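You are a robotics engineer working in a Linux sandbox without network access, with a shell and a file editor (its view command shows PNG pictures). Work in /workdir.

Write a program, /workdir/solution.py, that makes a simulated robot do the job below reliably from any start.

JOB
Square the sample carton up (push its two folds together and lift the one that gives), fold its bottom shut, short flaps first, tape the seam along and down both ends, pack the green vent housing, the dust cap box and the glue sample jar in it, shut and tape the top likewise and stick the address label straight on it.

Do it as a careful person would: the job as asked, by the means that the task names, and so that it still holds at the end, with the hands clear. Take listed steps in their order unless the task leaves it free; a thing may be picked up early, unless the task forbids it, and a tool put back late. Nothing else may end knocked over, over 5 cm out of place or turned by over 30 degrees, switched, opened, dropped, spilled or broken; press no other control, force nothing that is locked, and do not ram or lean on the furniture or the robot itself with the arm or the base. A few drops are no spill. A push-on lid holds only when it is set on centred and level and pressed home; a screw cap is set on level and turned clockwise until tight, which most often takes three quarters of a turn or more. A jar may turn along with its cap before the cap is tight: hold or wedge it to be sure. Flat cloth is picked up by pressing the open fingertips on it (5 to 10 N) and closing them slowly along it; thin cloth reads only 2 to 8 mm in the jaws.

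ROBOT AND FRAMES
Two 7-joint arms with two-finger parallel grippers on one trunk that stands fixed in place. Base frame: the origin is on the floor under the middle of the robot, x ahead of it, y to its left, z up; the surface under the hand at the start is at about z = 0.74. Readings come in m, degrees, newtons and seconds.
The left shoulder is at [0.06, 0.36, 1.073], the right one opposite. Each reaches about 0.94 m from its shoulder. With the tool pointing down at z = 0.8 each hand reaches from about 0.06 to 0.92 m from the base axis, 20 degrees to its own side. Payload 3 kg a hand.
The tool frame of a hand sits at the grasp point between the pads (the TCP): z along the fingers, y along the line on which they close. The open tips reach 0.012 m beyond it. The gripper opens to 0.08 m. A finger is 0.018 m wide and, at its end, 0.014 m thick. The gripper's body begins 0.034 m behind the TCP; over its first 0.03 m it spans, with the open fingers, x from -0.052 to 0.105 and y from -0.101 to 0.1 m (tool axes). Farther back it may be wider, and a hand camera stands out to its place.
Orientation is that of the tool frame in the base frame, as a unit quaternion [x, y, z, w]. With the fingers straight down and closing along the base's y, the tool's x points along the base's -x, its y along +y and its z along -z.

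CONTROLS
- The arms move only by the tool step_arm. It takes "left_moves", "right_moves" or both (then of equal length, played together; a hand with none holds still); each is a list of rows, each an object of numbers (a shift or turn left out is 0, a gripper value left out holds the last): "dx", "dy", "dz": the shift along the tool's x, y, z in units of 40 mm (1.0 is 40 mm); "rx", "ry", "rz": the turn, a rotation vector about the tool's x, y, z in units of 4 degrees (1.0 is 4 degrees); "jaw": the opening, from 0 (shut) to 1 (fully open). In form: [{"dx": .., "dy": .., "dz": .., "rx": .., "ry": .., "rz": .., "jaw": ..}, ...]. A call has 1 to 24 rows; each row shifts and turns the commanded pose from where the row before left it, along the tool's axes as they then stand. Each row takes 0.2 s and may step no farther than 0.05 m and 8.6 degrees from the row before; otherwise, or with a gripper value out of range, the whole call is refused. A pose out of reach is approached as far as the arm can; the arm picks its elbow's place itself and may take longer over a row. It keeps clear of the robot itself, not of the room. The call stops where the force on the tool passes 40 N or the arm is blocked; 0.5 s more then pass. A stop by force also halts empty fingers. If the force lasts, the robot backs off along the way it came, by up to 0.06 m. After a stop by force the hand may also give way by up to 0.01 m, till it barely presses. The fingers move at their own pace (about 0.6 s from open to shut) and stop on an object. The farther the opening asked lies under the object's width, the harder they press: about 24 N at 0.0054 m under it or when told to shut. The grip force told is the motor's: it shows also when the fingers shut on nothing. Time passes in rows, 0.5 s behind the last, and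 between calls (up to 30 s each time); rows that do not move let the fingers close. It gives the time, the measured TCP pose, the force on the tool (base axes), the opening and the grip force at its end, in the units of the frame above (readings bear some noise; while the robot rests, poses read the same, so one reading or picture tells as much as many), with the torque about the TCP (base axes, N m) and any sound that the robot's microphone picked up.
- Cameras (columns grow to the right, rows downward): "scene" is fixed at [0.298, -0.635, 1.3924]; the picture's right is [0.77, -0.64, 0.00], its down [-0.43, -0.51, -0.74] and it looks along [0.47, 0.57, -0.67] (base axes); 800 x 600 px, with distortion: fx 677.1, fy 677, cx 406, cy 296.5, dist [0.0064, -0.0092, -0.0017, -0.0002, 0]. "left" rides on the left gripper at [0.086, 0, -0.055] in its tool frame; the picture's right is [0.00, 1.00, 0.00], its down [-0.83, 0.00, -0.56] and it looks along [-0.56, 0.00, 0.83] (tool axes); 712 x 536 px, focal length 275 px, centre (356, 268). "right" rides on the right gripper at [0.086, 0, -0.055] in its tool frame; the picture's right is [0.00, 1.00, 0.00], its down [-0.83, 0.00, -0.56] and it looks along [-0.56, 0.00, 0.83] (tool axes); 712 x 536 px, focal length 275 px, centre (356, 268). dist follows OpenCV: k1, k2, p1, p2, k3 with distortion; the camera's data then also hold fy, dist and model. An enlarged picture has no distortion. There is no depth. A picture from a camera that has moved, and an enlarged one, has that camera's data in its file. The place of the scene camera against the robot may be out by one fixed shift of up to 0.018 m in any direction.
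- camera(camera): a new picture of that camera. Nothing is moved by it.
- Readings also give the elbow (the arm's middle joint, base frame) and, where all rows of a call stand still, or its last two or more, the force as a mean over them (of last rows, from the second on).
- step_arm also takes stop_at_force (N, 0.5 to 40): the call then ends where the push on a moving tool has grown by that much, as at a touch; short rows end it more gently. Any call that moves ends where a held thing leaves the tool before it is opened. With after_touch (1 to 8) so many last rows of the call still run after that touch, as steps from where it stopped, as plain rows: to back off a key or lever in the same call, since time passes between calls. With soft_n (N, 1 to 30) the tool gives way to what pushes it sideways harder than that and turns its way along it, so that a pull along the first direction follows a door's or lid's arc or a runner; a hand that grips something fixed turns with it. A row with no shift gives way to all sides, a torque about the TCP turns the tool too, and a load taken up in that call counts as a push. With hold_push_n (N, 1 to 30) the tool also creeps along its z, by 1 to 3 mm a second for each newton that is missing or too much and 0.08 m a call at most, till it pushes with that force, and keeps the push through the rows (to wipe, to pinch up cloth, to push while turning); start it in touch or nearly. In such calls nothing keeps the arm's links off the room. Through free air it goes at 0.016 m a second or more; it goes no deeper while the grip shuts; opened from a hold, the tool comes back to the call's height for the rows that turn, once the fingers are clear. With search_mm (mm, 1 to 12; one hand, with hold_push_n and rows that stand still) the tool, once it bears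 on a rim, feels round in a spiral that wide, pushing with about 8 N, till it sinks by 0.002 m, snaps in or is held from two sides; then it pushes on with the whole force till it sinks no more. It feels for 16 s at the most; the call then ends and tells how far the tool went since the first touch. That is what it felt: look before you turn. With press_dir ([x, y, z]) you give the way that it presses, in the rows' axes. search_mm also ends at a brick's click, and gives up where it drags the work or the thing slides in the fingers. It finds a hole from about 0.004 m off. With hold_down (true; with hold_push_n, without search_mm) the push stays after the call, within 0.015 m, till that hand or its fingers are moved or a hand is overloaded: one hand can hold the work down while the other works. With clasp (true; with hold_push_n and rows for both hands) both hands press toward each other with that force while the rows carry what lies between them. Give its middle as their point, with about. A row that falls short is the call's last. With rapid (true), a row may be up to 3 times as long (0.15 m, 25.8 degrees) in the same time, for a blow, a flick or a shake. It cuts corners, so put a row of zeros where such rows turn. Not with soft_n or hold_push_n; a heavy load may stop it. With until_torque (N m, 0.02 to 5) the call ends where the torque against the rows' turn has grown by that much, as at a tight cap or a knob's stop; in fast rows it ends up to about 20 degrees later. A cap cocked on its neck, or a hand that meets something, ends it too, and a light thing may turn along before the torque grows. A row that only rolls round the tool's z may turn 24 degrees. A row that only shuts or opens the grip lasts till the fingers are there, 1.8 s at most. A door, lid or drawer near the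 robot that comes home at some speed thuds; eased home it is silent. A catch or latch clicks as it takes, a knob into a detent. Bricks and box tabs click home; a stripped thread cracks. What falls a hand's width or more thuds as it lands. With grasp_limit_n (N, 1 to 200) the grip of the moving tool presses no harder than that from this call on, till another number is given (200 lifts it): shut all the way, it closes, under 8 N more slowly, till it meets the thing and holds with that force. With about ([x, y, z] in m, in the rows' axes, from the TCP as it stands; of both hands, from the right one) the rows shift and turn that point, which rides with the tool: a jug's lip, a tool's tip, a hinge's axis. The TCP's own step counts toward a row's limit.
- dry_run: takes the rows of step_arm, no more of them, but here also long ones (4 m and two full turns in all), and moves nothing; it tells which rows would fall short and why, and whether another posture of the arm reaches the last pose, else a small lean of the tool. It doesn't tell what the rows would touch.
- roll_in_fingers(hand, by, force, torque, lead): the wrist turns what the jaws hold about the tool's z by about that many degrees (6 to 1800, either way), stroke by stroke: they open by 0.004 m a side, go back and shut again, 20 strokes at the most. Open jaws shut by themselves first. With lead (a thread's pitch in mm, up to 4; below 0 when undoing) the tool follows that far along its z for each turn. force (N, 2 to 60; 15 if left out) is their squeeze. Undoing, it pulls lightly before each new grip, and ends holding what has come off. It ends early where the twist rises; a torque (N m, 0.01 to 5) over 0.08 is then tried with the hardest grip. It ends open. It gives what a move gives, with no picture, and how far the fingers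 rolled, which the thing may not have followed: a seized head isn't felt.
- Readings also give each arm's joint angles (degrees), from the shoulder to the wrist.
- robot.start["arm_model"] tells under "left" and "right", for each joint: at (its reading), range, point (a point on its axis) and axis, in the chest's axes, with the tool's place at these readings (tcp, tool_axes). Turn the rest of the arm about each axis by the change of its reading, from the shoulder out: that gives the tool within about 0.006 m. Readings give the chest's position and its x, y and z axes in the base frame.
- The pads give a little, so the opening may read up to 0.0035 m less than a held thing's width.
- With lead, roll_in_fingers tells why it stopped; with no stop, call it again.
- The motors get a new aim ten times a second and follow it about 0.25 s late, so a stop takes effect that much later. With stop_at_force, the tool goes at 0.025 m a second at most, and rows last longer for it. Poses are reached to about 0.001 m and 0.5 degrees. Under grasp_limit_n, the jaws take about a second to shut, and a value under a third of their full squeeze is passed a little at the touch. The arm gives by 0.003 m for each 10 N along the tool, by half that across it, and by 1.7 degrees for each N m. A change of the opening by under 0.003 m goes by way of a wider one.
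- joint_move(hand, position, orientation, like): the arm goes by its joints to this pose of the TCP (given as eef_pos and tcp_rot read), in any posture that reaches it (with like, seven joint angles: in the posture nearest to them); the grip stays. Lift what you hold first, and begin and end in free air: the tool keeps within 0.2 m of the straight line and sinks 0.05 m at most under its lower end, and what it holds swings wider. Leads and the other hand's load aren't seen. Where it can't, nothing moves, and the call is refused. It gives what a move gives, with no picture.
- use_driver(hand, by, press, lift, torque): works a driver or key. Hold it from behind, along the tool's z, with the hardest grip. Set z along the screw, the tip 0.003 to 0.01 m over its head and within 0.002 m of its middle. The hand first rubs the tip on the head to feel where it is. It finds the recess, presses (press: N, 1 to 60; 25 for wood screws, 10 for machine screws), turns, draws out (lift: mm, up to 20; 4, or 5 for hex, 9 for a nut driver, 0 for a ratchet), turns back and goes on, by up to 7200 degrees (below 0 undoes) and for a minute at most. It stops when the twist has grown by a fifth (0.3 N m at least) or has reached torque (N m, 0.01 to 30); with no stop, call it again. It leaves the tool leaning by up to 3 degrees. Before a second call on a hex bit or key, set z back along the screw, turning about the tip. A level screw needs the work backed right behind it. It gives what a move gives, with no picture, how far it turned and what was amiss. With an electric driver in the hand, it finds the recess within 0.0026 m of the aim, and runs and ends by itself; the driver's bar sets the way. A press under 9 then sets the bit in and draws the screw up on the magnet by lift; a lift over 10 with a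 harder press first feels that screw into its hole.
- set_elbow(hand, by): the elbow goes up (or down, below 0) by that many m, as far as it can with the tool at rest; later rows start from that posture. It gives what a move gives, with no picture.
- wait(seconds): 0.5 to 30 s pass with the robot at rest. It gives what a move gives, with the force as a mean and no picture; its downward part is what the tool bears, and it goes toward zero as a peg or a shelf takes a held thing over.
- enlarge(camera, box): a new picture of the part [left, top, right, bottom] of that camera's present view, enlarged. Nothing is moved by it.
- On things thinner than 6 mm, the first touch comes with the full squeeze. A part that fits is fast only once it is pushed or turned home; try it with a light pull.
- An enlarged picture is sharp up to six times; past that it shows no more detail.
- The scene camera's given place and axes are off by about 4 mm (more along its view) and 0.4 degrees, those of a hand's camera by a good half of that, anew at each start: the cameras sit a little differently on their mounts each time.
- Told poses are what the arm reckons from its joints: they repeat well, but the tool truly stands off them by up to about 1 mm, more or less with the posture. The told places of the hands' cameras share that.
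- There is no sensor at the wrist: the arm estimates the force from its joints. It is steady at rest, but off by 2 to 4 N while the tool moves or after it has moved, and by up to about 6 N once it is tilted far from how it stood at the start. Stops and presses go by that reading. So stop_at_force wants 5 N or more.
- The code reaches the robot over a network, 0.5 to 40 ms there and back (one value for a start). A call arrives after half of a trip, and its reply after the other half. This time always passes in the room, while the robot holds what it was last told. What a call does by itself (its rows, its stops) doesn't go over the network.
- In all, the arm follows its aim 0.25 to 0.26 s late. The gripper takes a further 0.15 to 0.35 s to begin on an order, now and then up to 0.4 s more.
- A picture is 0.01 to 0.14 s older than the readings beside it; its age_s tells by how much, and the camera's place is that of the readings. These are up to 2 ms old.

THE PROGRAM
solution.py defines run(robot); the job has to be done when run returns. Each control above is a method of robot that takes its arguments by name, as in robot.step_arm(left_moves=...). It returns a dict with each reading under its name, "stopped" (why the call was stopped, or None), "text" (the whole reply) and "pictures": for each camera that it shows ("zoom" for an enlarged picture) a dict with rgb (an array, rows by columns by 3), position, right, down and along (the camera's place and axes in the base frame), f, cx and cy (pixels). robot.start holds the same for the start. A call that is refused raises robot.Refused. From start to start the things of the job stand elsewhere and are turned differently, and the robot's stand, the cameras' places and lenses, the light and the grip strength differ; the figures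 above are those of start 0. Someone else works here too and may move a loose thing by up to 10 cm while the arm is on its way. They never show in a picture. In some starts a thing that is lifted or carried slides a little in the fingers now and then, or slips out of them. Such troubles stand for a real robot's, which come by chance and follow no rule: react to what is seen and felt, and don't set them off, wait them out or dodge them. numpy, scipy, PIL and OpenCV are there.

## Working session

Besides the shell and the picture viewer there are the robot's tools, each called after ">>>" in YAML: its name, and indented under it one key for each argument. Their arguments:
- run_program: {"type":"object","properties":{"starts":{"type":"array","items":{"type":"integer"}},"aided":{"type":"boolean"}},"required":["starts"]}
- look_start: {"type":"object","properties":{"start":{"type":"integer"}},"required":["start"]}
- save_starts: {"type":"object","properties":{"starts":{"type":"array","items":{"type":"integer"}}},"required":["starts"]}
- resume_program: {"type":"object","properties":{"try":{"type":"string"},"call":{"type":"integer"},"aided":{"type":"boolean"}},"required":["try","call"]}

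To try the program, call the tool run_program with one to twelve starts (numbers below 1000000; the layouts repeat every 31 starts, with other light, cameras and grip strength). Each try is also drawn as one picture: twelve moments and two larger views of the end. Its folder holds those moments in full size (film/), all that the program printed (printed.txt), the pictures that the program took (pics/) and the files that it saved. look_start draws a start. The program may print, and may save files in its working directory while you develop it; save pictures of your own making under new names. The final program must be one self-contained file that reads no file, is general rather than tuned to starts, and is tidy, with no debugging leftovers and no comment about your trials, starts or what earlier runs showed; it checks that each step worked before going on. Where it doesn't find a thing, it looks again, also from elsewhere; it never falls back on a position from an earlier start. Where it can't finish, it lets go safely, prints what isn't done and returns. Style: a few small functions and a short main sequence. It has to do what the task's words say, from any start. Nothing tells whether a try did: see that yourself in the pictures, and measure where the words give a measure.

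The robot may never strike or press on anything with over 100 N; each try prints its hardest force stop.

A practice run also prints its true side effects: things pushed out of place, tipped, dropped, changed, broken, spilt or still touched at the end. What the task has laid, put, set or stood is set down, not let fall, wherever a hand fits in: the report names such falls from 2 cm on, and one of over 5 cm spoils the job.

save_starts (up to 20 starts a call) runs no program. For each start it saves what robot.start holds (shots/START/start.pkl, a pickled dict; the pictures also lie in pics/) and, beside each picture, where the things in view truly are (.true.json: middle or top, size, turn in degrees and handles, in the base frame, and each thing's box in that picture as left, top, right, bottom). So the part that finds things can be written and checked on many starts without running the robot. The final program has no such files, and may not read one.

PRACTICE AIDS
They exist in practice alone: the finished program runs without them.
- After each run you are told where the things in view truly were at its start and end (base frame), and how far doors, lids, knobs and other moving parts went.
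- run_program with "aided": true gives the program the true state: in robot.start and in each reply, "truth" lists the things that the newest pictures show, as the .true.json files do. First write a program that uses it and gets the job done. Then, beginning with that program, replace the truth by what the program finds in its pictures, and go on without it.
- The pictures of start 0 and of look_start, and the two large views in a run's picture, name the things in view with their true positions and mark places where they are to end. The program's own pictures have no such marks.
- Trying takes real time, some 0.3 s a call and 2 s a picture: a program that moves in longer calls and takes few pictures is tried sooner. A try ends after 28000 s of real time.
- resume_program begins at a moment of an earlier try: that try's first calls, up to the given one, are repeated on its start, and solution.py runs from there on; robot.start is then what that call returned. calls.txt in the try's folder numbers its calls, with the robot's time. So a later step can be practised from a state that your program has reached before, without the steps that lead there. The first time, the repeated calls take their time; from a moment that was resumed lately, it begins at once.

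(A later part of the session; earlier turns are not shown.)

>>> run_program:
  starts: [207,211,213,215,219,222,225,226]
  aided: true

```text
start 207: the program ran to its end; ended at 730 s after 364 calls; force stops 0; side effects: none; picture: runs/088_start207/film.png
truly, at the start (base frame, m): sample carton middle [0.711, -0.17, 0.742], turned -91.0 degrees; green vent housing middle [0.704, 0.125, 0.755], turned 65.0 degrees; sample carton inside top [0.667, -0.169, 0.823], turned -91.0 degrees; dust cap box middle [0.864, 0.214, 0.758], turned -101.0 degrees; glue sample jar middle [0.586, 0.027, 0.762], turned 15.0 degrees; address label middle [0.883, 0.079, 0.815], turned -88.0 degrees; sample carton back bottom flap middle [0.617, -0.328, 0.751], turned to 0.0 degrees (shut 90.0, open 0.0); sample carton front bottom flap middle [0.62, -0.168, 0.742], turned to 0.0 degrees (shut 90.0, open 0.0); sample carton left bottom flap middle [0.625, -0.128, 0.748], turned to 0.0 degrees (shut 90.0, open 0.0); sample carton right bottom flap middle [0.62, -0.368, 0.745], turned to -0.0 degrees (shut 90.0, open 0.0); sample carton back wall middle [0.708, -0.33, 0.751], turned to 178.0 degrees (shut 90.0, open 0.0); sample carton left wall middle [0.712, -0.13, 0.748], turned to 2.0 degrees (shut 90.0, open 0.0); sample carton right wall middle [0.707, -0.371, 0.745], turned to 2.0 degrees (shut 90.0, open 0.0); sample carton back top flap middle [0.799, -0.332, 0.751], turned to 0.0 degrees (shut 90.0, open 0.0); sample carton front top flap middle [0.803, -0.172, 0.742], turned to 0.0 degrees (shut 90.0, open 0.0); sample carton left top flap middle [0.8, -0.132, 0.748], turned to 0.0 degrees (shut 90.0, open 0.0)
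truly, at the end (base frame, m): sample carton middle [0.641, -0.116, 0.871], turned 6.0 degrees; green vent housing middle [0.704, 0.125, 0.755], turned 65.0 degrees; sample carton inside top [0.632, -0.035, 0.916], turned 6.0 degrees; dust cap box middle [0.864, 0.214, 0.758], turned -101.0 degrees; glue sample jar middle [0.605, 0.305, 0.762], turned 42.0 degrees; address label middle [0.883, 0.079, 0.815], turned -88.0 degrees
truly, parts that move: sample carton back bottom flap turns from 90 (shut) to 0 (open) degrees: 0 at the start, 0 to 90.3 on the way, 90.1 at the end; sample carton front bottom flap turns from 90 (shut) to 0 (open) degrees: 0 at the start, 0 to 90.3 on the way, 90.1 at the end; sample carton left bottom flap turns from 90 (shut) to 0 (open) degrees: 0 at the start, -7.5 to 146.2 on the way, 89.8 at the end; sample carton right bottom flap turns from 90 (shut) to 0 (open) degrees: -0 at the start, -8 to 147.9 on the way, 89.8 at the end; sample carton back wall turns from 90 (shut) to 0 (open) degrees: 178 at the start, 49.1 to 178 on the way, 92.4 at the end; sample carton left wall turns from 90 (shut) to 0 (open) degrees: 2 at the start, 2 to 130.9 on the way, 87.6 at the end; sample carton right wall turns from 90 (shut) to 0 (open) degrees: 2 at the start, 2 to 130.9 on the way, 87.6 at the end; sample carton back top flap turns from 90 (shut) to 0 (open) degrees: 0 at the start, 0 to 3.6 on the way, 1.6 at the end
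Trouble: the tape gun is not in the fingers.
Trouble: the tape gun is not in the fingers.
Trouble: the tape gun is not in the fingers.
Trouble: a pose is out of reach.
Trouble: the carton is not to be seen standing as it should.
Trouble: the carton is not to be seen standing as it should.
Stopped: put gun back does not work. Not done: tape the bottom, turn the carton over.

start 211: the program ran to its end; ended at 1457 s after 649 calls; force stops 0; side effects: none; picture: runs/088_start211/film.png
truly, at the start (base frame, m): sample carton middle [0.73, -0.19, 0.742], turned -90.0 degrees; green vent housing middle [0.714, 0.025, 0.755], turned 146.0 degrees; sample carton inside top [0.685, -0.19, 0.823], turned -90.0 degrees; dust cap box middle [0.627, 0.182, 0.758], turned 64.0 degrees; glue sample jar middle [0.729, 0.125, 0.762], turned -124.0 degrees; address label middle [0.86, 0.06, 0.815], turned -90.0 degrees; sample carton back bottom flap middle [0.639, -0.35, 0.751], turned to 0.0 degrees (shut 90.0, open 0.0); sample carton front bottom flap middle [0.639, -0.19, 0.742], turned to 0.0 degrees (shut 90.0, open 0.0); sample carton right bottom flap middle [0.642, -0.39, 0.745], turned to -0.0 degrees (shut 90.0, open 0.0); sample carton left bottom flap middle [0.643, -0.15, 0.748], turned to 0.0 degrees (shut 90.0, open 0.0); sample carton back wall middle [0.73, -0.35, 0.751], turned to 178.0 degrees (shut 90.0, open 0.0); sample carton right wall middle [0.73, -0.391, 0.745], turned to 2.0 degrees (shut 90.0, open 0.0); sample carton left wall middle [0.73, -0.15, 0.748], turned to 2.0 degrees (shut 90.0, open 0.0); sample carton back top flap middle [0.821, -0.35, 0.751], turned to 0.0 degrees (shut 90.0, open 0.0); sample carton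 front top flap middle [0.821, -0.19, 0.742], turned to 0.0 degrees (shut 90.0, open 0.0); sample carton right top flap middle [0.817, -0.39, 0.745], turned to -0.0 degrees (shut 90.0, open 0.0)
truly, at the end (base frame, m): sample carton middle [0.617, -0.232, 0.792], turned 158.0 degrees; green vent housing middle [0.605, 0.301, 0.755], turned 60.0 degrees; sample carton inside top [0.648, -0.156, 0.748], turned 158.0 degrees; dust cap box middle [0.627, 0.182, 0.758], turned 64.0 degrees; glue sample jar middle [0.729, 0.125, 0.762], turned -124.0 degrees; address label middle [0.86, 0.06, 0.815], turned -90.0 degrees; sample carton front top flap middle [0.617, -0.232, 0.884], turned to 0.1 degrees (shut 90.0, open 0.0); red tape gun middle [0.754, -0.611, 0.769], turned 12.0 degrees
truly, parts that move: sample carton back bottom flap turns from 90 (shut) to 0 (open) degrees: 0 at the start, -1.5 to 90.3 on the way, 90.2 at the end; sample carton front bottom flap turns from 90 (shut) to 0 (open) degrees: 0 at the start, -1.4 to 90.3 on the way, 90.1 at the end; sample carton right bottom flap turns from 90 (shut) to 0 (open) degrees: -0 at the start, -7.4 to 148.3 on the way, 89.9 at the end; sample carton left bottom flap turns from 90 (shut) to 0 (open) degrees: 0 at the start, -7.4 to 143.4 on the way, 89.9 at the end; sample carton back wall turns from 90 (shut) to 0 (open) degrees: 178 at the start, 48.8 to 178 on the way, 92.4 at the end; sample carton right wall turns from 90 (shut) to 0 (open) degrees: 2 at the start, 2 to 131.2 on the way, 87.6 at the end; sample carton left wall turns from 90 (shut) to 0 (open) degrees: 2 at the start, 2 to 131.2 on the way, 87.6 at the end; sample carton back top flap turns from 90 (shut) to 0 (open) degrees: 0 at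 the start, -0.1 to 4.6 on the way, 1 at the end
Trouble: the tape gun is not in the fingers.
Trouble: the tape gun is not in the fingers.
Trouble: the tape gun is not in the fingers.

start 213: the program ran to its end; ended at 1265 s after 576 calls; force stops 0; side effects: none; picture: runs/088_start213/film.png
truly, at the start (base frame, m): sample carton middle [0.727, -0.139, 0.742], turned -76.0 degrees; green vent housing middle [0.62, 0.228, 0.755], turned -23.0 degrees; sample carton inside top [0.684, -0.15, 0.823], turned -76.0 degrees; dust cap box middle [0.791, 0.248, 0.758], turned -162.0 degrees; glue sample jar middle [0.744, 0.099, 0.762], turned -59.0 degrees; address label middle [0.868, 0.117, 0.815], turned -95.0 degrees; sample carton back bottom flap middle [0.676, -0.316, 0.751], turned to 0.0 degrees (shut 90.0, open 0.0); sample carton front bottom flap middle [0.638, -0.161, 0.742], turned to 0.0 degrees (shut 90.0, open 0.0); sample carton left bottom flap middle [0.632, -0.121, 0.748], turned to 0.0 degrees (shut 90.0, open 0.0); sample carton back wall middle [0.765, -0.295, 0.751], turned to 178.0 degrees (shut 90.0, open 0.0); sample carton right bottom flap middle [0.69, -0.354, 0.745], turned to -0.0 degrees (shut 90.0, open 0.0); sample carton left wall middle [0.717, -0.1, 0.748], turned to 2.0 degrees (shut 90.0, open 0.0); sample carton right wall middle [0.775, -0.334, 0.745], turned to 2.0 degrees (shut 90.0, open 0.0); sample carton back top flap middle [0.854, -0.273, 0.751], turned to 0.0 degrees (shut 90.0, open 0.0); sample carton front top flap middle [0.816, -0.118, 0.742], turned to 0.0 degrees (shut 90.0, open 0.0); sample carton left top flap middle [0.802, -0.08, 0.748], turned to 0.0 degrees (shut 90.0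, open 0.0)
truly, at the end (base frame, m): sample carton middle [0.621, -0.233, 0.792], turned 158.0 degrees; green vent housing middle [0.62, 0.228, 0.755], turned -23.0 degrees; sample carton inside top [0.652, -0.157, 0.748], turned 158.0 degrees; glue sample jar middle [0.744, 0.099, 0.762], turned -59.0 degrees; address label middle [0.868, 0.117, 0.815], turned -95.0 degrees; sample carton front top flap middle [0.621, -0.233, 0.884], turned to 0.1 degrees (shut 90.0, open 0.0); red tape gun middle [0.826, -0.513, 0.769], turned 39.0 degrees
truly, parts that move: sample carton back bottom flap turns from 90 (shut) to 0 (open) degrees: 0 at the start, -1.5 to 90.3 on the way, 90.2 at the end; sample carton front bottom flap turns from 90 (shut) to 0 (open) degrees: 0 at the start, -1.5 to 90.3 on the way, 90.1 at the end; sample carton left bottom flap turns from 90 (shut) to 0 (open) degrees: 0 at the start, -7.4 to 146.9 on the way, 89.9 at the end; sample carton back wall turns from 90 (shut) to 0 (open) degrees: 178 at the start, 48.7 to 178 on the way, 92.4 at the end; sample carton right bottom flap turns from 90 (shut) to 0 (open) degrees: -0 at the start, -7.5 to 146.1 on the way, 89.9 at the end; sample carton left wall turns from 90 (shut) to 0 (open) degrees: 2 at the start, 2 to 131.3 on the way, 87.6 at the end; sample carton right wall turns from 90 (shut) to 0 (open) degrees: 2 at the start, 2 to 131.3 on the way, 87.6 at the end; sample carton back top flap turns from 90 (shut) to 0 (open) degrees: 0 at the start, -0.1 to 4.6 on the way, 1 at the end
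Trouble: the tape gun is not in the fingers.
Trouble: the tape gun is not in the fingers.
Trouble: the tape gun is not in the fingers.

start 215: the program ran to its end; ended at 1066 s after 487 calls; force stops 0; side effects: none; picture: runs/088_start215/film.png
truly, at the start (base frame, m): sample carton middle [0.73, -0.19, 0.742], turned -90.0 degrees; green vent housing middle [0.6, 0.033, 0.755], turned -121.0 degrees; sample carton inside top [0.685, -0.19, 0.823], turned -90.0 degrees; dust cap box middle [0.728, 0.184, 0.758], turned 125.0 degrees; glue sample jar middle [0.607, 0.162, 0.762], turned -89.0 degrees; address label middle [0.86, 0.06, 0.815], turned -90.0 degrees; sample carton back bottom flap middle [0.639, -0.35, 0.751], turned to 0.0 degrees (shut 90.0, open 0.0); sample carton front bottom flap middle [0.639, -0.19, 0.742], turned to 0.0 degrees (shut 90.0, open 0.0); sample carton right bottom flap middle [0.643, -0.39, 0.745], turned to -0.0 degrees (shut 90.0, open 0.0); sample carton left bottom flap middle [0.643, -0.15, 0.748], turned to 0.0 degrees (shut 90.0, open 0.0); sample carton back wall middle [0.73, -0.35, 0.751], turned to 178.0 degrees (shut 90.0, open 0.0); sample carton right wall middle [0.73, -0.39, 0.745], turned to 2.0 degrees (shut 90.0, open 0.0); sample carton left wall middle [0.73, -0.15, 0.748], turned to 2.0 degrees (shut 90.0, open 0.0); sample carton back top flap middle [0.821, -0.35, 0.751], turned to 0.0 degrees (shut 90.0, open 0.0); label feeder middle [0.886, 0.06, 0.777], turned -90.0 degrees; sample carton right top flap middle [0.817, -0.39, 0.745], turned to -0.0 degrees (shut 90.0, open 0.0)
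truly, at the end (base frame, m): sample carton middle [0.629, -0.122, 0.871], turned -1.0 degrees; green vent housing middle [0.603, 0.303, 0.755], turned -60.0 degrees; dust cap box middle [0.728, 0.184, 0.758], turned 125.0 degrees; glue sample jar middle [0.607, 0.162, 0.762], turned -89.0 degrees; address label middle [0.86, 0.06, 0.815], turned -90.0 degrees
truly, parts that move: sample carton back bottom flap turns from 90 (shut) to 0 (open) degrees: 0 at the start, 0 to 90.3 on the way, 53.3 at the end; sample carton front bottom flap turns from 90 (shut) to 0 (open) degrees: 0 at the start, 0 to 90.3 on the way, 53.1 at the end; sample carton right bottom flap turns from 90 (shut) to 0 (open) degrees: -0 at the start, -7.9 to 146.9 on the way, 90 at the end; sample carton left bottom flap turns from 90 (shut) to 0 (open) degrees: 0 at the start, -7.6 to 146.2 on the way, 90.1 at the end; sample carton back wall turns from 90 (shut) to 0 (open) degrees: 178 at the start, 48.6 to 178 on the way, 92.4 at the end; sample carton right wall turns from 90 (shut) to 0 (open) degrees: 2 at the start, 2 to 131.4 on the way, 87.6 at the end; sample carton left wall turns from 90 (shut) to 0 (open) degrees: 2 at the start, 2 to 131.4 on the way, 87.6 at the end; sample carton back top flap turns from 90 (shut) to 0 (open) degrees: 0 at the start, 0 to 4.5 on the way, 1.7 at the end
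Trouble: the tape gun is not in the fingers.
Trouble: the tape gun is not in the fingers.
Trouble: the tape gun is not in the fingers.
Trouble: a pose is out of reach.
Trouble: a pose is out of reach.
Trouble: a pose is out of reach.
Stopped: put gun back does not work. Not done: tape the bottom, turn the carton over.

start 219: the program ran to its end; ended at 1291 s after 593 calls; force stops 2, the hardest at 40 N; side effects: none; picture: runs/088_start219/film.png
truly, at the start (base frame, m): sample carton middle [0.677, -0.231, 0.742], turned -64.0 degrees; green vent housing middle [0.605, 0.016, 0.755], turned 62.0 degrees; sample carton inside top [0.637, -0.251, 0.823], turned -64.0 degrees; dust cap box middle [0.684, 0.141, 0.758], turned 8.0 degrees; glue sample jar middle [0.706, -0.003, 0.762], turned 80.0 degrees; address label middle [0.891, -0.01, 0.815], turned -57.0 degrees; sample carton front bottom flap middle [0.595, -0.272, 0.742], turned to 0.0 degrees (shut 90.0, open 0.0); sample carton left bottom flap middle [0.581, -0.234, 0.748], turned to 0.0 degrees (shut 90.0, open 0.0); sample carton back bottom flap middle [0.666, -0.415, 0.751], turned to 0.0 degrees (shut 90.0, open 0.0); sample carton left wall middle [0.659, -0.195, 0.748], turned to 2.0 degrees (shut 90.0, open 0.0); sample carton back wall middle [0.748, -0.374, 0.751], turned to 178.0 degrees (shut 90.0, open 0.0); sample carton left top flap middle [0.737, -0.156, 0.748], turned to 0.0 degrees (shut 90.0, open 0.0); sample carton front top flap middle [0.759, -0.191, 0.742], turned to 0.0 degrees (shut 90.0, open 0.0); sample carton back top flap middle [0.83, -0.334, 0.751], turned to 0.0 degrees (shut 90.0, open 0.0)
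truly, at the end (base frame, m): sample carton middle [0.617, -0.239, 0.792], turned 158.0 degrees; green vent housing middle [0.603, 0.3, 0.755], turned 120.0 degrees; sample carton inside top [0.648, -0.163, 0.748], turned 158.0 degrees; address label middle [0.891, -0.01, 0.815], turned -57.0 degrees; sample carton front top flap middle [0.617, -0.239, 0.884], turned to 0.2 degrees (shut 90.0, open 0.0)
truly, parts that move: sample carton front bottom flap turns from 90 (shut) to 0 (open) degrees: 0 at the start, 0 to 90.3 on the way, 90.1 at the end; sample carton left bottom flap turns from 90 (shut) to 0 (open) degrees: 0 at the start, -7.9 to 144.9 on the way, 89.9 at the end; sample carton back bottom flap turns from 90 (shut) to 0 (open) degrees: 0 at the start, 0 to 90.3 on the way, 90.2 at the end; sample carton left wall turns from 90 (shut) to 0 (open) degrees: 2 at the start, 2 to 131 on the way, 87.7 at the end; sample carton back wall turns from 90 (shut) to 0 (open) degrees: 178 at the start, 49 to 178 on the way, 92.3 at the end; sample carton left top flap turns from 90 (shut) to 0 (open) degrees: 0 at the start, -8 to 0 on the way, -1 at the end; sample carton front top flap turns from 90 (shut) to 0 (open) degrees: 0 at the start, -0.4 to 1.7 on the way, 0.2 at the end; sample carton back top flap turns from 90 (shut) to 0 (open) degrees: 0 at the start, -0.2 to 4.1 on the way, 1.3 at the end
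Trouble: the tape gun is not in the fingers.
Trouble: the tape gun is not in the fingers.
Trouble: the tape gun is not in the fingers.
Trouble: stopped in row 5 (right hand): the force on the tool passed its limit at 40 N (the readings are from after the stop); the commanded pose is now the measured one.

start 222: the program ran to its end; ended at 1310 s after 590 calls; force stops 1, the hardest at 40 N; side effects: none; picture: runs/088_start222/film.png
truly, at the start (base frame, m): sample carton middle [0.682, -0.164, 0.742], turned -91.0 degrees; green vent housing middle [0.62, 0.231, 0.755], turned -77.0 degrees; sample carton inside top [0.637, -0.163, 0.823], turned -91.0 degrees; dust cap box middle [0.634, 0.074, 0.758], turned -125.0 degrees; glue sample jar middle [0.737, 0.013, 0.762], turned 121.0 degrees; address label middle [0.867, 0.176, 0.815], turned -101.0 degrees; sample carton back bottom flap middle [0.587, -0.322, 0.751], turned to 0.0 degrees (shut 90.0, open 0.0); sample carton front bottom flap middle [0.591, -0.162, 0.742], turned to 0.0 degrees (shut 90.0, open 0.0); sample carton left bottom flap middle [0.595, -0.122, 0.748], turned to 0.0 degrees (shut 90.0, open 0.0); sample carton right bottom flap middle [0.59, -0.362, 0.745], turned to -0.0 degrees (shut 90.0, open 0.0); sample carton back wall middle [0.678, -0.324, 0.751], turned to 178.0 degrees (shut 90.0, open 0.0); sample carton left wall middle [0.683, -0.124, 0.748], turned to 2.0 degrees (shut 90.0, open 0.0); label feeder middle [0.892, 0.172, 0.777], turned -101.0 degrees; sample carton right wall middle [0.677, -0.364, 0.745], turned to 2.0 degrees (shut 90.0, open 0.0); sample carton back top flap middle [0.77, -0.326, 0.751], turned to 0.0 degrees (shut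 90.0, open 0.0); sample carton front top flap middle [0.773, -0.166, 0.742], turned to 0.0 degrees (shut 90.0, open 0.0)
truly, at the end (base frame, m): sample carton middle [0.618, -0.243, 0.792], turned 157.0 degrees; green vent housing middle [0.62, 0.231, 0.755], turned -77.0 degrees; sample carton inside top [0.649, -0.167, 0.748], turned 157.0 degrees; dust cap box middle [0.676, 0.351, 0.758], turned -60.0 degrees; glue sample jar middle [0.772, 0.28, 0.762], turned 109.0 degrees; address label middle [0.867, 0.176, 0.815], turned -101.0 degrees; sample carton front top flap middle [0.618, -0.243, 0.884], turned to 0.2 degrees (shut 90.0, open 0.0); red tape gun middle [0.771, -0.531, 0.769], turned 33.0 degrees
truly, parts that move: sample carton back bottom flap turns from 90 (shut) to 0 (open) degrees: 0 at the start, -1.5 to 90.3 on the way, 90.2 at the end; sample carton front bottom flap turns from 90 (shut) to 0 (open) degrees: 0 at the start, -1.5 to 90.3 on the way, 90.1 at the end; sample carton left bottom flap turns from 90 (shut) to 0 (open) degrees: 0 at the start, -7.5 to 148.4 on the way, 89.9 at the end; sample carton right bottom flap turns from 90 (shut) to 0 (open) degrees: -0 at the start, -7.9 to 146.6 on the way, 89.9 at the end; sample carton back wall turns from 90 (shut) to 0 (open) degrees: 178 at the start, 48.6 to 178 on the way, 92.4 at the end; sample carton left wall turns from 90 (shut) to 0 (open) degrees: 2 at the start, 2 to 131.4 on the way, 87.6 at the end; sample carton right wall turns from 90 (shut) to 0 (open) degrees: 2 at the start, 2 to 131.4 on the way, 87.6 at the end; sample carton back top flap turns from 90 (shut) to 0 (open) degrees: 0 at the start, -0.2 to 4.5 on the way, 0.9 at the end
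Trouble: the tape gun is not in the fingers.
Trouble: stopped in row 17 (right hand): the held thing left the tool; the commanded pose is now the measured one.
Trouble: the tape gun is not in the fingers.
Trouble: the tape gun is not in the fingers.

start 225: the program ran to its end; ended at 1768 s after 766 calls; force stops 0; side effects: none; picture: runs/088_start225/film.png
truly, at the start (base frame, m): sample carton middle [0.709, -0.164, 0.742], turned -74.0 degrees; green vent housing middle [0.631, 0.029, 0.755], turned -174.0 degrees; sample carton inside top [0.666, -0.176, 0.823], turned -74.0 degrees; dust cap box middle [0.643, 0.22, 0.758], turned 141.0 degrees; glue sample jar middle [0.779, 0.025, 0.762], turned 28.0 degrees; address label middle [0.766, 0.184, 0.815], turned -101.0 degrees; sample carton left bottom flap middle [0.614, -0.149, 0.748], turned to 0.0 degrees (shut 90.0, open 0.0); sample carton front bottom flap middle [0.621, -0.189, 0.742], turned to 0.0 degrees (shut 90.0, open 0.0); label feeder middle [0.792, 0.179, 0.777], turned -101.0 degrees; sample carton back bottom flap middle [0.664, -0.343, 0.751], turned to 0.0 degrees (shut 90.0, open 0.0); sample carton left wall middle [0.698, -0.125, 0.748], turned to 2.0 degrees (shut 90.0, open 0.0); sample carton right bottom flap middle [0.678, -0.38, 0.745], turned to -0.0 degrees (shut 90.0, open 0.0); sample carton back wall middle [0.752, -0.318, 0.751], turned to 178.0 degrees (shut 90.0, open 0.0); sample carton left top flap middle [0.782, -0.102, 0.748], turned to 0.0 degrees (shut 90.0, open 0.0)
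truly, at the end (base frame, m): sample carton middle [0.62, -0.082, 0.871], turned -3.0 degrees; green vent housing middle [0.58, 0.142, 0.755], turned 90.0 degrees; sample carton inside top [0.624, -0.001, 0.916], turned -3.0 degrees; glue sample jar middle [0.579, 0.305, 0.762], turned -54.0 degrees; address label middle [0.766, 0.184, 0.815], turned -101.0 degrees
truly, parts that move: sample carton left bottom flap turns from 90 (shut) to 0 (open) degrees: 0 at the start, -7.6 to 144.9 on the way, 90 at the end; sample carton front bottom flap turns from 90 (shut) to 0 (open) degrees: 0 at the start, 0 to 90.3 on the way, 52.8 at the end; sample carton back bottom flap turns from 90 (shut) to 0 (open) degrees: 0 at the start, 0 to 90.3 on the way, 90.3 at the end; sample carton left wall turns from 90 (shut) to 0 (open) degrees: 2 at the start, 2 to 131.7 on the way, 87.6 at the end; sample carton right bottom flap turns from 90 (shut) to 0 (open) degrees: -0 at the start, -7.5 to 149.4 on the way, 90 at the end; sample carton back wall turns from 90 (shut) to 0 (open) degrees: 178 at the start, 48.3 to 178 on the way, 92.4 at the end; sample carton left top flap turns from 90 (shut) to 0 (open) degrees: 0 at the start, 0 to 0 on the way, -0 at the end; sample carton right wall turns from 90 (shut) to 0 (open) degrees: 2 at the start, 2 to 131.7 on the way, 87.6 at the end
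Trouble: the tape gun is not in the fingers.
Trouble: the tape gun is not in the fingers.
Trouble: a pose is out of reach.
Trouble: could not lay the tape gun ready.
Trouble: could not lay the tape gun ready.
Stopped: put gun back does not work. Not done: tape the bottom, turn the carton over.

start 226: the program ran to its end; ended at 1686 s after 768 calls; force stops 1, the hardest at 44 N; side effects: none; picture: runs/088_start226/film.png
truly, at the start (base frame, m): sample carton middle [0.743, -0.2, 0.742], turned -78.0 degrees; green vent housing middle [0.625, 0.165, 0.755], turned -152.0 degrees; sample carton inside top [0.699, -0.209, 0.823], turned -78.0 degrees; dust cap box middle [0.816, 0.269, 0.758], turned 66.0 degrees; glue sample jar middle [0.634, 0.039, 0.762], turned 71.0 degrees; address label middle [0.82, 0.045, 0.815], turned -80.0 degrees; sample carton back bottom flap middle [0.687, -0.375, 0.751], turned to 0.0 degrees (shut 90.0, open 0.0); sample carton front bottom flap middle [0.653, -0.218, 0.742], turned to 0.0 degrees (shut 90.0, open 0.0); sample carton left bottom flap middle [0.649, -0.178, 0.748], turned to 0.0 degrees (shut 90.0, open 0.0); sample carton right bottom flap middle [0.699, -0.413, 0.745], turned to -0.0 degrees (shut 90.0, open 0.0); sample carton back wall middle [0.776, -0.356, 0.751], turned to 178.0 degrees (shut 90.0, open 0.0); sample carton left wall middle [0.735, -0.16, 0.748], turned to 2.0 degrees (shut 90.0, open 0.0); sample carton right wall middle [0.784, -0.395, 0.745], turned to 2.0 degrees (shut 90.0, open 0.0); label feeder middle [0.846, 0.049, 0.777], turned -80.0 degrees; sample carton back top flap middle [0.865, -0.337, 0.751], turned to 0.0 degrees (shut 90.0, open 0.0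); sample carton left top flap middle [0.82, -0.142, 0.748], turned to 0.0 degrees (shut 90.0, open 0.0)
truly, at the end (base frame, m): sample carton middle [0.619, -0.232, 0.792], turned 158.0 degrees; green vent housing middle [0.625, 0.165, 0.755], turned -152.0 degrees; sample carton inside top [0.65, -0.156, 0.748], turned 158.0 degrees; dust cap box middle [0.816, 0.269, 0.758], turned 66.0 degrees; glue sample jar middle [0.604, 0.326, 0.762], turned 96.0 degrees; address label middle [0.82, 0.045, 0.815], turned -80.0 degrees; sample carton front top flap middle [0.619, -0.232, 0.884], turned to 0.3 degrees (shut 90.0, open 0.0); red tape gun middle [0.813, -0.57, 0.769], turned 35.0 degrees
truly, parts that move: sample carton back bottom flap turns from 90 (shut) to 0 (open) degrees: 0 at the start, 0 to 90.3 on the way, 90.2 at the end; sample carton front bottom flap turns from 90 (shut) to 0 (open) degrees: 0 at the start, 0 to 90.3 on the way, 90.1 at the end; sample carton left bottom flap turns from 90 (shut) to 0 (open) degrees: 0 at the start, -7.8 to 146.7 on the way, 89.9 at the end; sample carton right bottom flap turns from 90 (shut) to 0 (open) degrees: -0 at the start, -7.9 to 147.8 on the way, 89.9 at the end; sample carton back wall turns from 90 (shut) to 0 (open) degrees: 178 at the start, 49.3 to 178 on the way, 92.4 at the end; sample carton left wall turns from 90 (shut) to 0 (open) degrees: 2 at the start, 2 to 130.7 on the way, 87.6 at the end; sample carton right wall turns from 90 (shut) to 0 (open) degrees: 2 at the start, 2 to 130.7 on the way, 87.6 at the end; sample carton back top flap turns from 90 (shut) to 0 (open) degrees: 0 at the start, -0.2 to 4.3 on the way, 0.7 at the end
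Trouble: stopped in row 5 (right hand): the force on the tool passed its limit at 44 N (the readings are from after the stop); the commanded pose is now the measured one.
Trouble: the tape gun is not in the fingers.
Trouble: the tape gun is not in the fingers.
Trouble: the tape gun is not in the fingers.
Trouble: the tape gun is not in the fingers.
Trouble: stopped in row 2 (right hand): the held thing left the tool; the commanded pose is now the measured one.
```

```bash
cd /workdir && ./gd 088 | sed 's/carton-off [^ ]* //g' | cut -c1-330
```

```text
207#72 s[23 (N 764,-550,30 t0) draw (N 703,-542,33 t0)
207#145 s[38 (u 871,-546,-168 t176) draw (u 678,-567,-116 t176) draw (u 648,-593,-116 t176) turn (N 725,-571,-11 t0)
207#259 t[8 (o 991,-222,46 t54) topple !#321 a pose is out of reach !#335 the carton is not to be seen standing as it should !#350 the carton is not to be seen standing as it should FAILED
211#69 s[22 (N 820,-305,-151 t0) draw (N 628,-564,-150 t0) turn (N 713,-568,-9 t0)
211#187 s[40 (N 871,-281,-139 t0) draw (N 775,-529,-144 t0) draw (N 629,-583,-142 t0) turn (N 714,-566,-9 t0)
211#328 t[2 (u 926,-319,-100 t176) draw (u 925,-313,-60 t176) draw (u 926,-343,-59 t176) draw (u 922,-386,-54 t175) draw (u 917,-493,-25 t176) draw (u 919,-498,-9 t176) draw (u 702,-534,8 t176) turn (N 729,-570,-9 t0) carton-off 16,0,-1.9
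213#58 s[21 (o 714,-375,158 t90) draw (u 702,-493,150 t176) draw (u 630,-542,150 t176) turn (N 730,-576,-10 t0)
213#173 s[39 (o 890,-415,164 t90) draw (o 886,-424,-167 t90) draw (u 890,-478,168 t176) draw (u 692,-543,-173 t176) draw (u 625,-567,-172 t176) turn (N 730,-573,-11 t0)
213#350 s[46 (N 907,-133,-127 t0) draw (N 680,-577,-114 t0) draw (N 644,-597,-114 t0) turn (N 715,-569,-9 t0)
215#70 s[22 (u 827,-406,176 t176) draw (u 623,-558,-175 t176) turn (N 725,-573,-9 t0)
215#188 s[38 (u 828,-523,-149 t176) draw (u 628,-579,-148 t176) turn (N 725,-573,-10 t0)
215#285 s[45 (N 959,-290,100 t90) draw (N 981,-284,92 t90) draw !#359 a pose is out of reach (N 970,-304,95 t90) draw (N 970,-304,96 t90) draw (N 969,-303,96 t90) draw (N 973,-304,94 t90) draw !#448 a pose is out of reach (N 970,-302,95 t90) draw !#475 a pose is out of reach FAILED
219#85 s[24 (o 852,-438,175 t90) draw (u 866,-484,162 t176) draw (u 644,-552,162 t176) turn (N 727,-573,-9 t0)
219#222 s[38 (u 866,-415,-135 t176) draw (u 666,-581,-106 t176) turn (N 725,-576,-10 t0)
219#343 s[46 (N 901,-157,-136 t0) draw (N 675,-567,-111 t0) draw !#424 (right hand): the force on the tool passed its limit at 40 N (N 677,-572,-111 t0) draw (N 647,-594,-112 t0) turn (N 715,-569,-9 t0)
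222#80 s[25 (N 760,-321,-145 t0) draw (N 632,-573,-159 t0) turn !#143 (right hand): the held thing left the tool (N 630,-544,-158 t0) turn (N 712,-568,-9 t0)
222#201 s[41 (u 804,-443,171 t176) draw (u 627,-554,172 t176) turn (N 728,-571,-10 t0)
222#319 t[4 (N 997,-277,98 t0) draw (N 973,-399,120 t0) draw (N 932,-471,136 t0) draw (N 717,-515,155 t0) draw (N 624,-543,154 t0) turn (N 714,-570,-9 t0) carton-off 13,-3,0.9
225#82 s[22 (N 758,-327,-170 t0) draw (N 757,-435,-157 t0) draw (N 625,-574,-155 t0) turn (N 713,-567,-9 t0)
225#198 s[39 (o 903,-313,150 t90) draw (N 901,-364,113 t90) draw (N 907,-358,107 t90) draw (N 910,-346,90 t90) draw (o 928,-437,96 t90) topple !#334 a pose is out of reach (N 904,-454,95 t90) draw (N 915,-448,80 t90) draw (N 916,-448,80 t90) draw (N 916,-448,80 t90) draw (N 916,-448,80 t90) draw (N 916,-449,80 t90) draw (N 915,-
226#68 s[19 !#87 (right hand): the force on the tool passed its limit at 44 N (N 638,-287,167 t0) draw (N 622,-534,174 t0) turn (N 707,-568,-10 t0) (N 688,-576,-10 t0)
226#194 s[40 (N 929,-275,110 t0) draw (N 930,-384,142 t0) draw (N 713,-507,168 t0) draw (N 621,-552,172 t0) turn (N 707,-569,-9 t0)
226#355 t[5 (N 962,-197,108 t0) draw (N 964,-373,141 t0) draw (N 748,-506,174 t0) draw (N 620,-556,178 t0) turn (N 707,-566,-9 t0) (o 919,-269,171 t90) draw (u 908,-332,150 t176) draw (u 690,-502,-173 t176) draw (u 624,-568,-170 t176) turn (N 723,-575,-9 t0) !#679 (right hand): the held thing left the tool
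```

```bash
cd /workdir && wc -l src/*.py && grep -n "^def \|^class " src/c_job.py
```

```text
  314 src/a_base.py
  392 src/b_see.py
  875 src/c_job.py
 1581 total
17:def obstacles(bench, without=()):
25:def grasp(name, spin, tilt):
29:def margin(hand, pose, boxes):
35:def best_grasp(hands, bench, name, tilts):
46:def footprint(pose, name):
51:def support(bench, outline):
56:def room_at(bench, name, pose):
61:def free_spot(arms, bench, name, hand, hold, border):
79:def approach(bench, name, hand, hold, rises=(0.085, 0.03)):
92:def poke(hands, ways, boxes):
106:def slide(hands, ways, boxes, once_pressed=lambda: None):
116:def slide_free(arms, bench, name):
126:def topple(hands, pose, thickness, height, boxes):
134:def recover(arms, bench, name):
148:def pick_up(arms, bench, name, hands, tilts):
161:def require_held(hand, name):
165:def set_aside(arms, bench, name, border):
180:def clear_work_area(arms, bench):
192:def inside(x, y, z, lean=0):
197:def make_room(hand):
205:def set_down_inside(hand, bench, name):
215:def carry_in(arms, bench, name):
225:def fingers_fit(bench, name):
231:def move_inside(hand, bench, name, by_end=False):
245:def put_in(arms, bench, name):
261:def pack(arms, bench):
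274:def squaring_place(bench):
284:def drag_into_place(arms, bench):
302:def at_fold(side, flat, angle, push, lift=0.0):
315:def break_open(arms, flat):
335:def overbend(arms, flat):
359:def upend(arms, flat):
376:def open_up(arms, bench):
383:def square_up(arms, bench):
392:def bring_to_work(arms, bench, rim, flap=UPRIGHT):
414:def on_flap(side, crease, half, angle, radius, tilt, pad=False):
422:def fold_short_flaps(arms, carton, rim):
441:def fold_long_flaps(arms, carton, rim):
453:def fold_shut(arms, bench, rim):
458:def flare(arms, bench):
472:def on_long_wall(side, carton, z, half, tilt, roll=0):
477:def shift_carton(arms, bench, rim, goal):
490:def turn_over(arms, bench):
520:class Roller:
561:def handy_place(hand, gun):
566:def slide_gun(hand, start, end):
577:def turn_gun(hand, gun, upturned):
600:def draw_gun_out(arms, tops, shift, lid, boxes):
607:def lay_gun_ready(arms, bench, rim):
632:def fetch_gun(arms, bench, rim):
641:def take_gun(hand, bench):
659:def put_gun_back(arms, bench, roller):
677:def hold_down(hand, place):
685:def hold_shut(hand, place):
690:def straighten_gun(roller):
700:def tape_far_end(roller):
713:def tape_top(roller, holder):
724:def tape_near_end(roller):
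744:def tape_seam(arms, bench, rim):
761:def tape(arms, bench, rim):
767:def by_tab(label, peeled, pitch, skew):
772:def pinch_skew(hand, label):
779:def peel_label(arms, bench):
798:def stick_label(arms, bench):
827:def let_go(arms):
842:def attempt(step, arms, *arguments, mend=None):
867:def run(robot):
```

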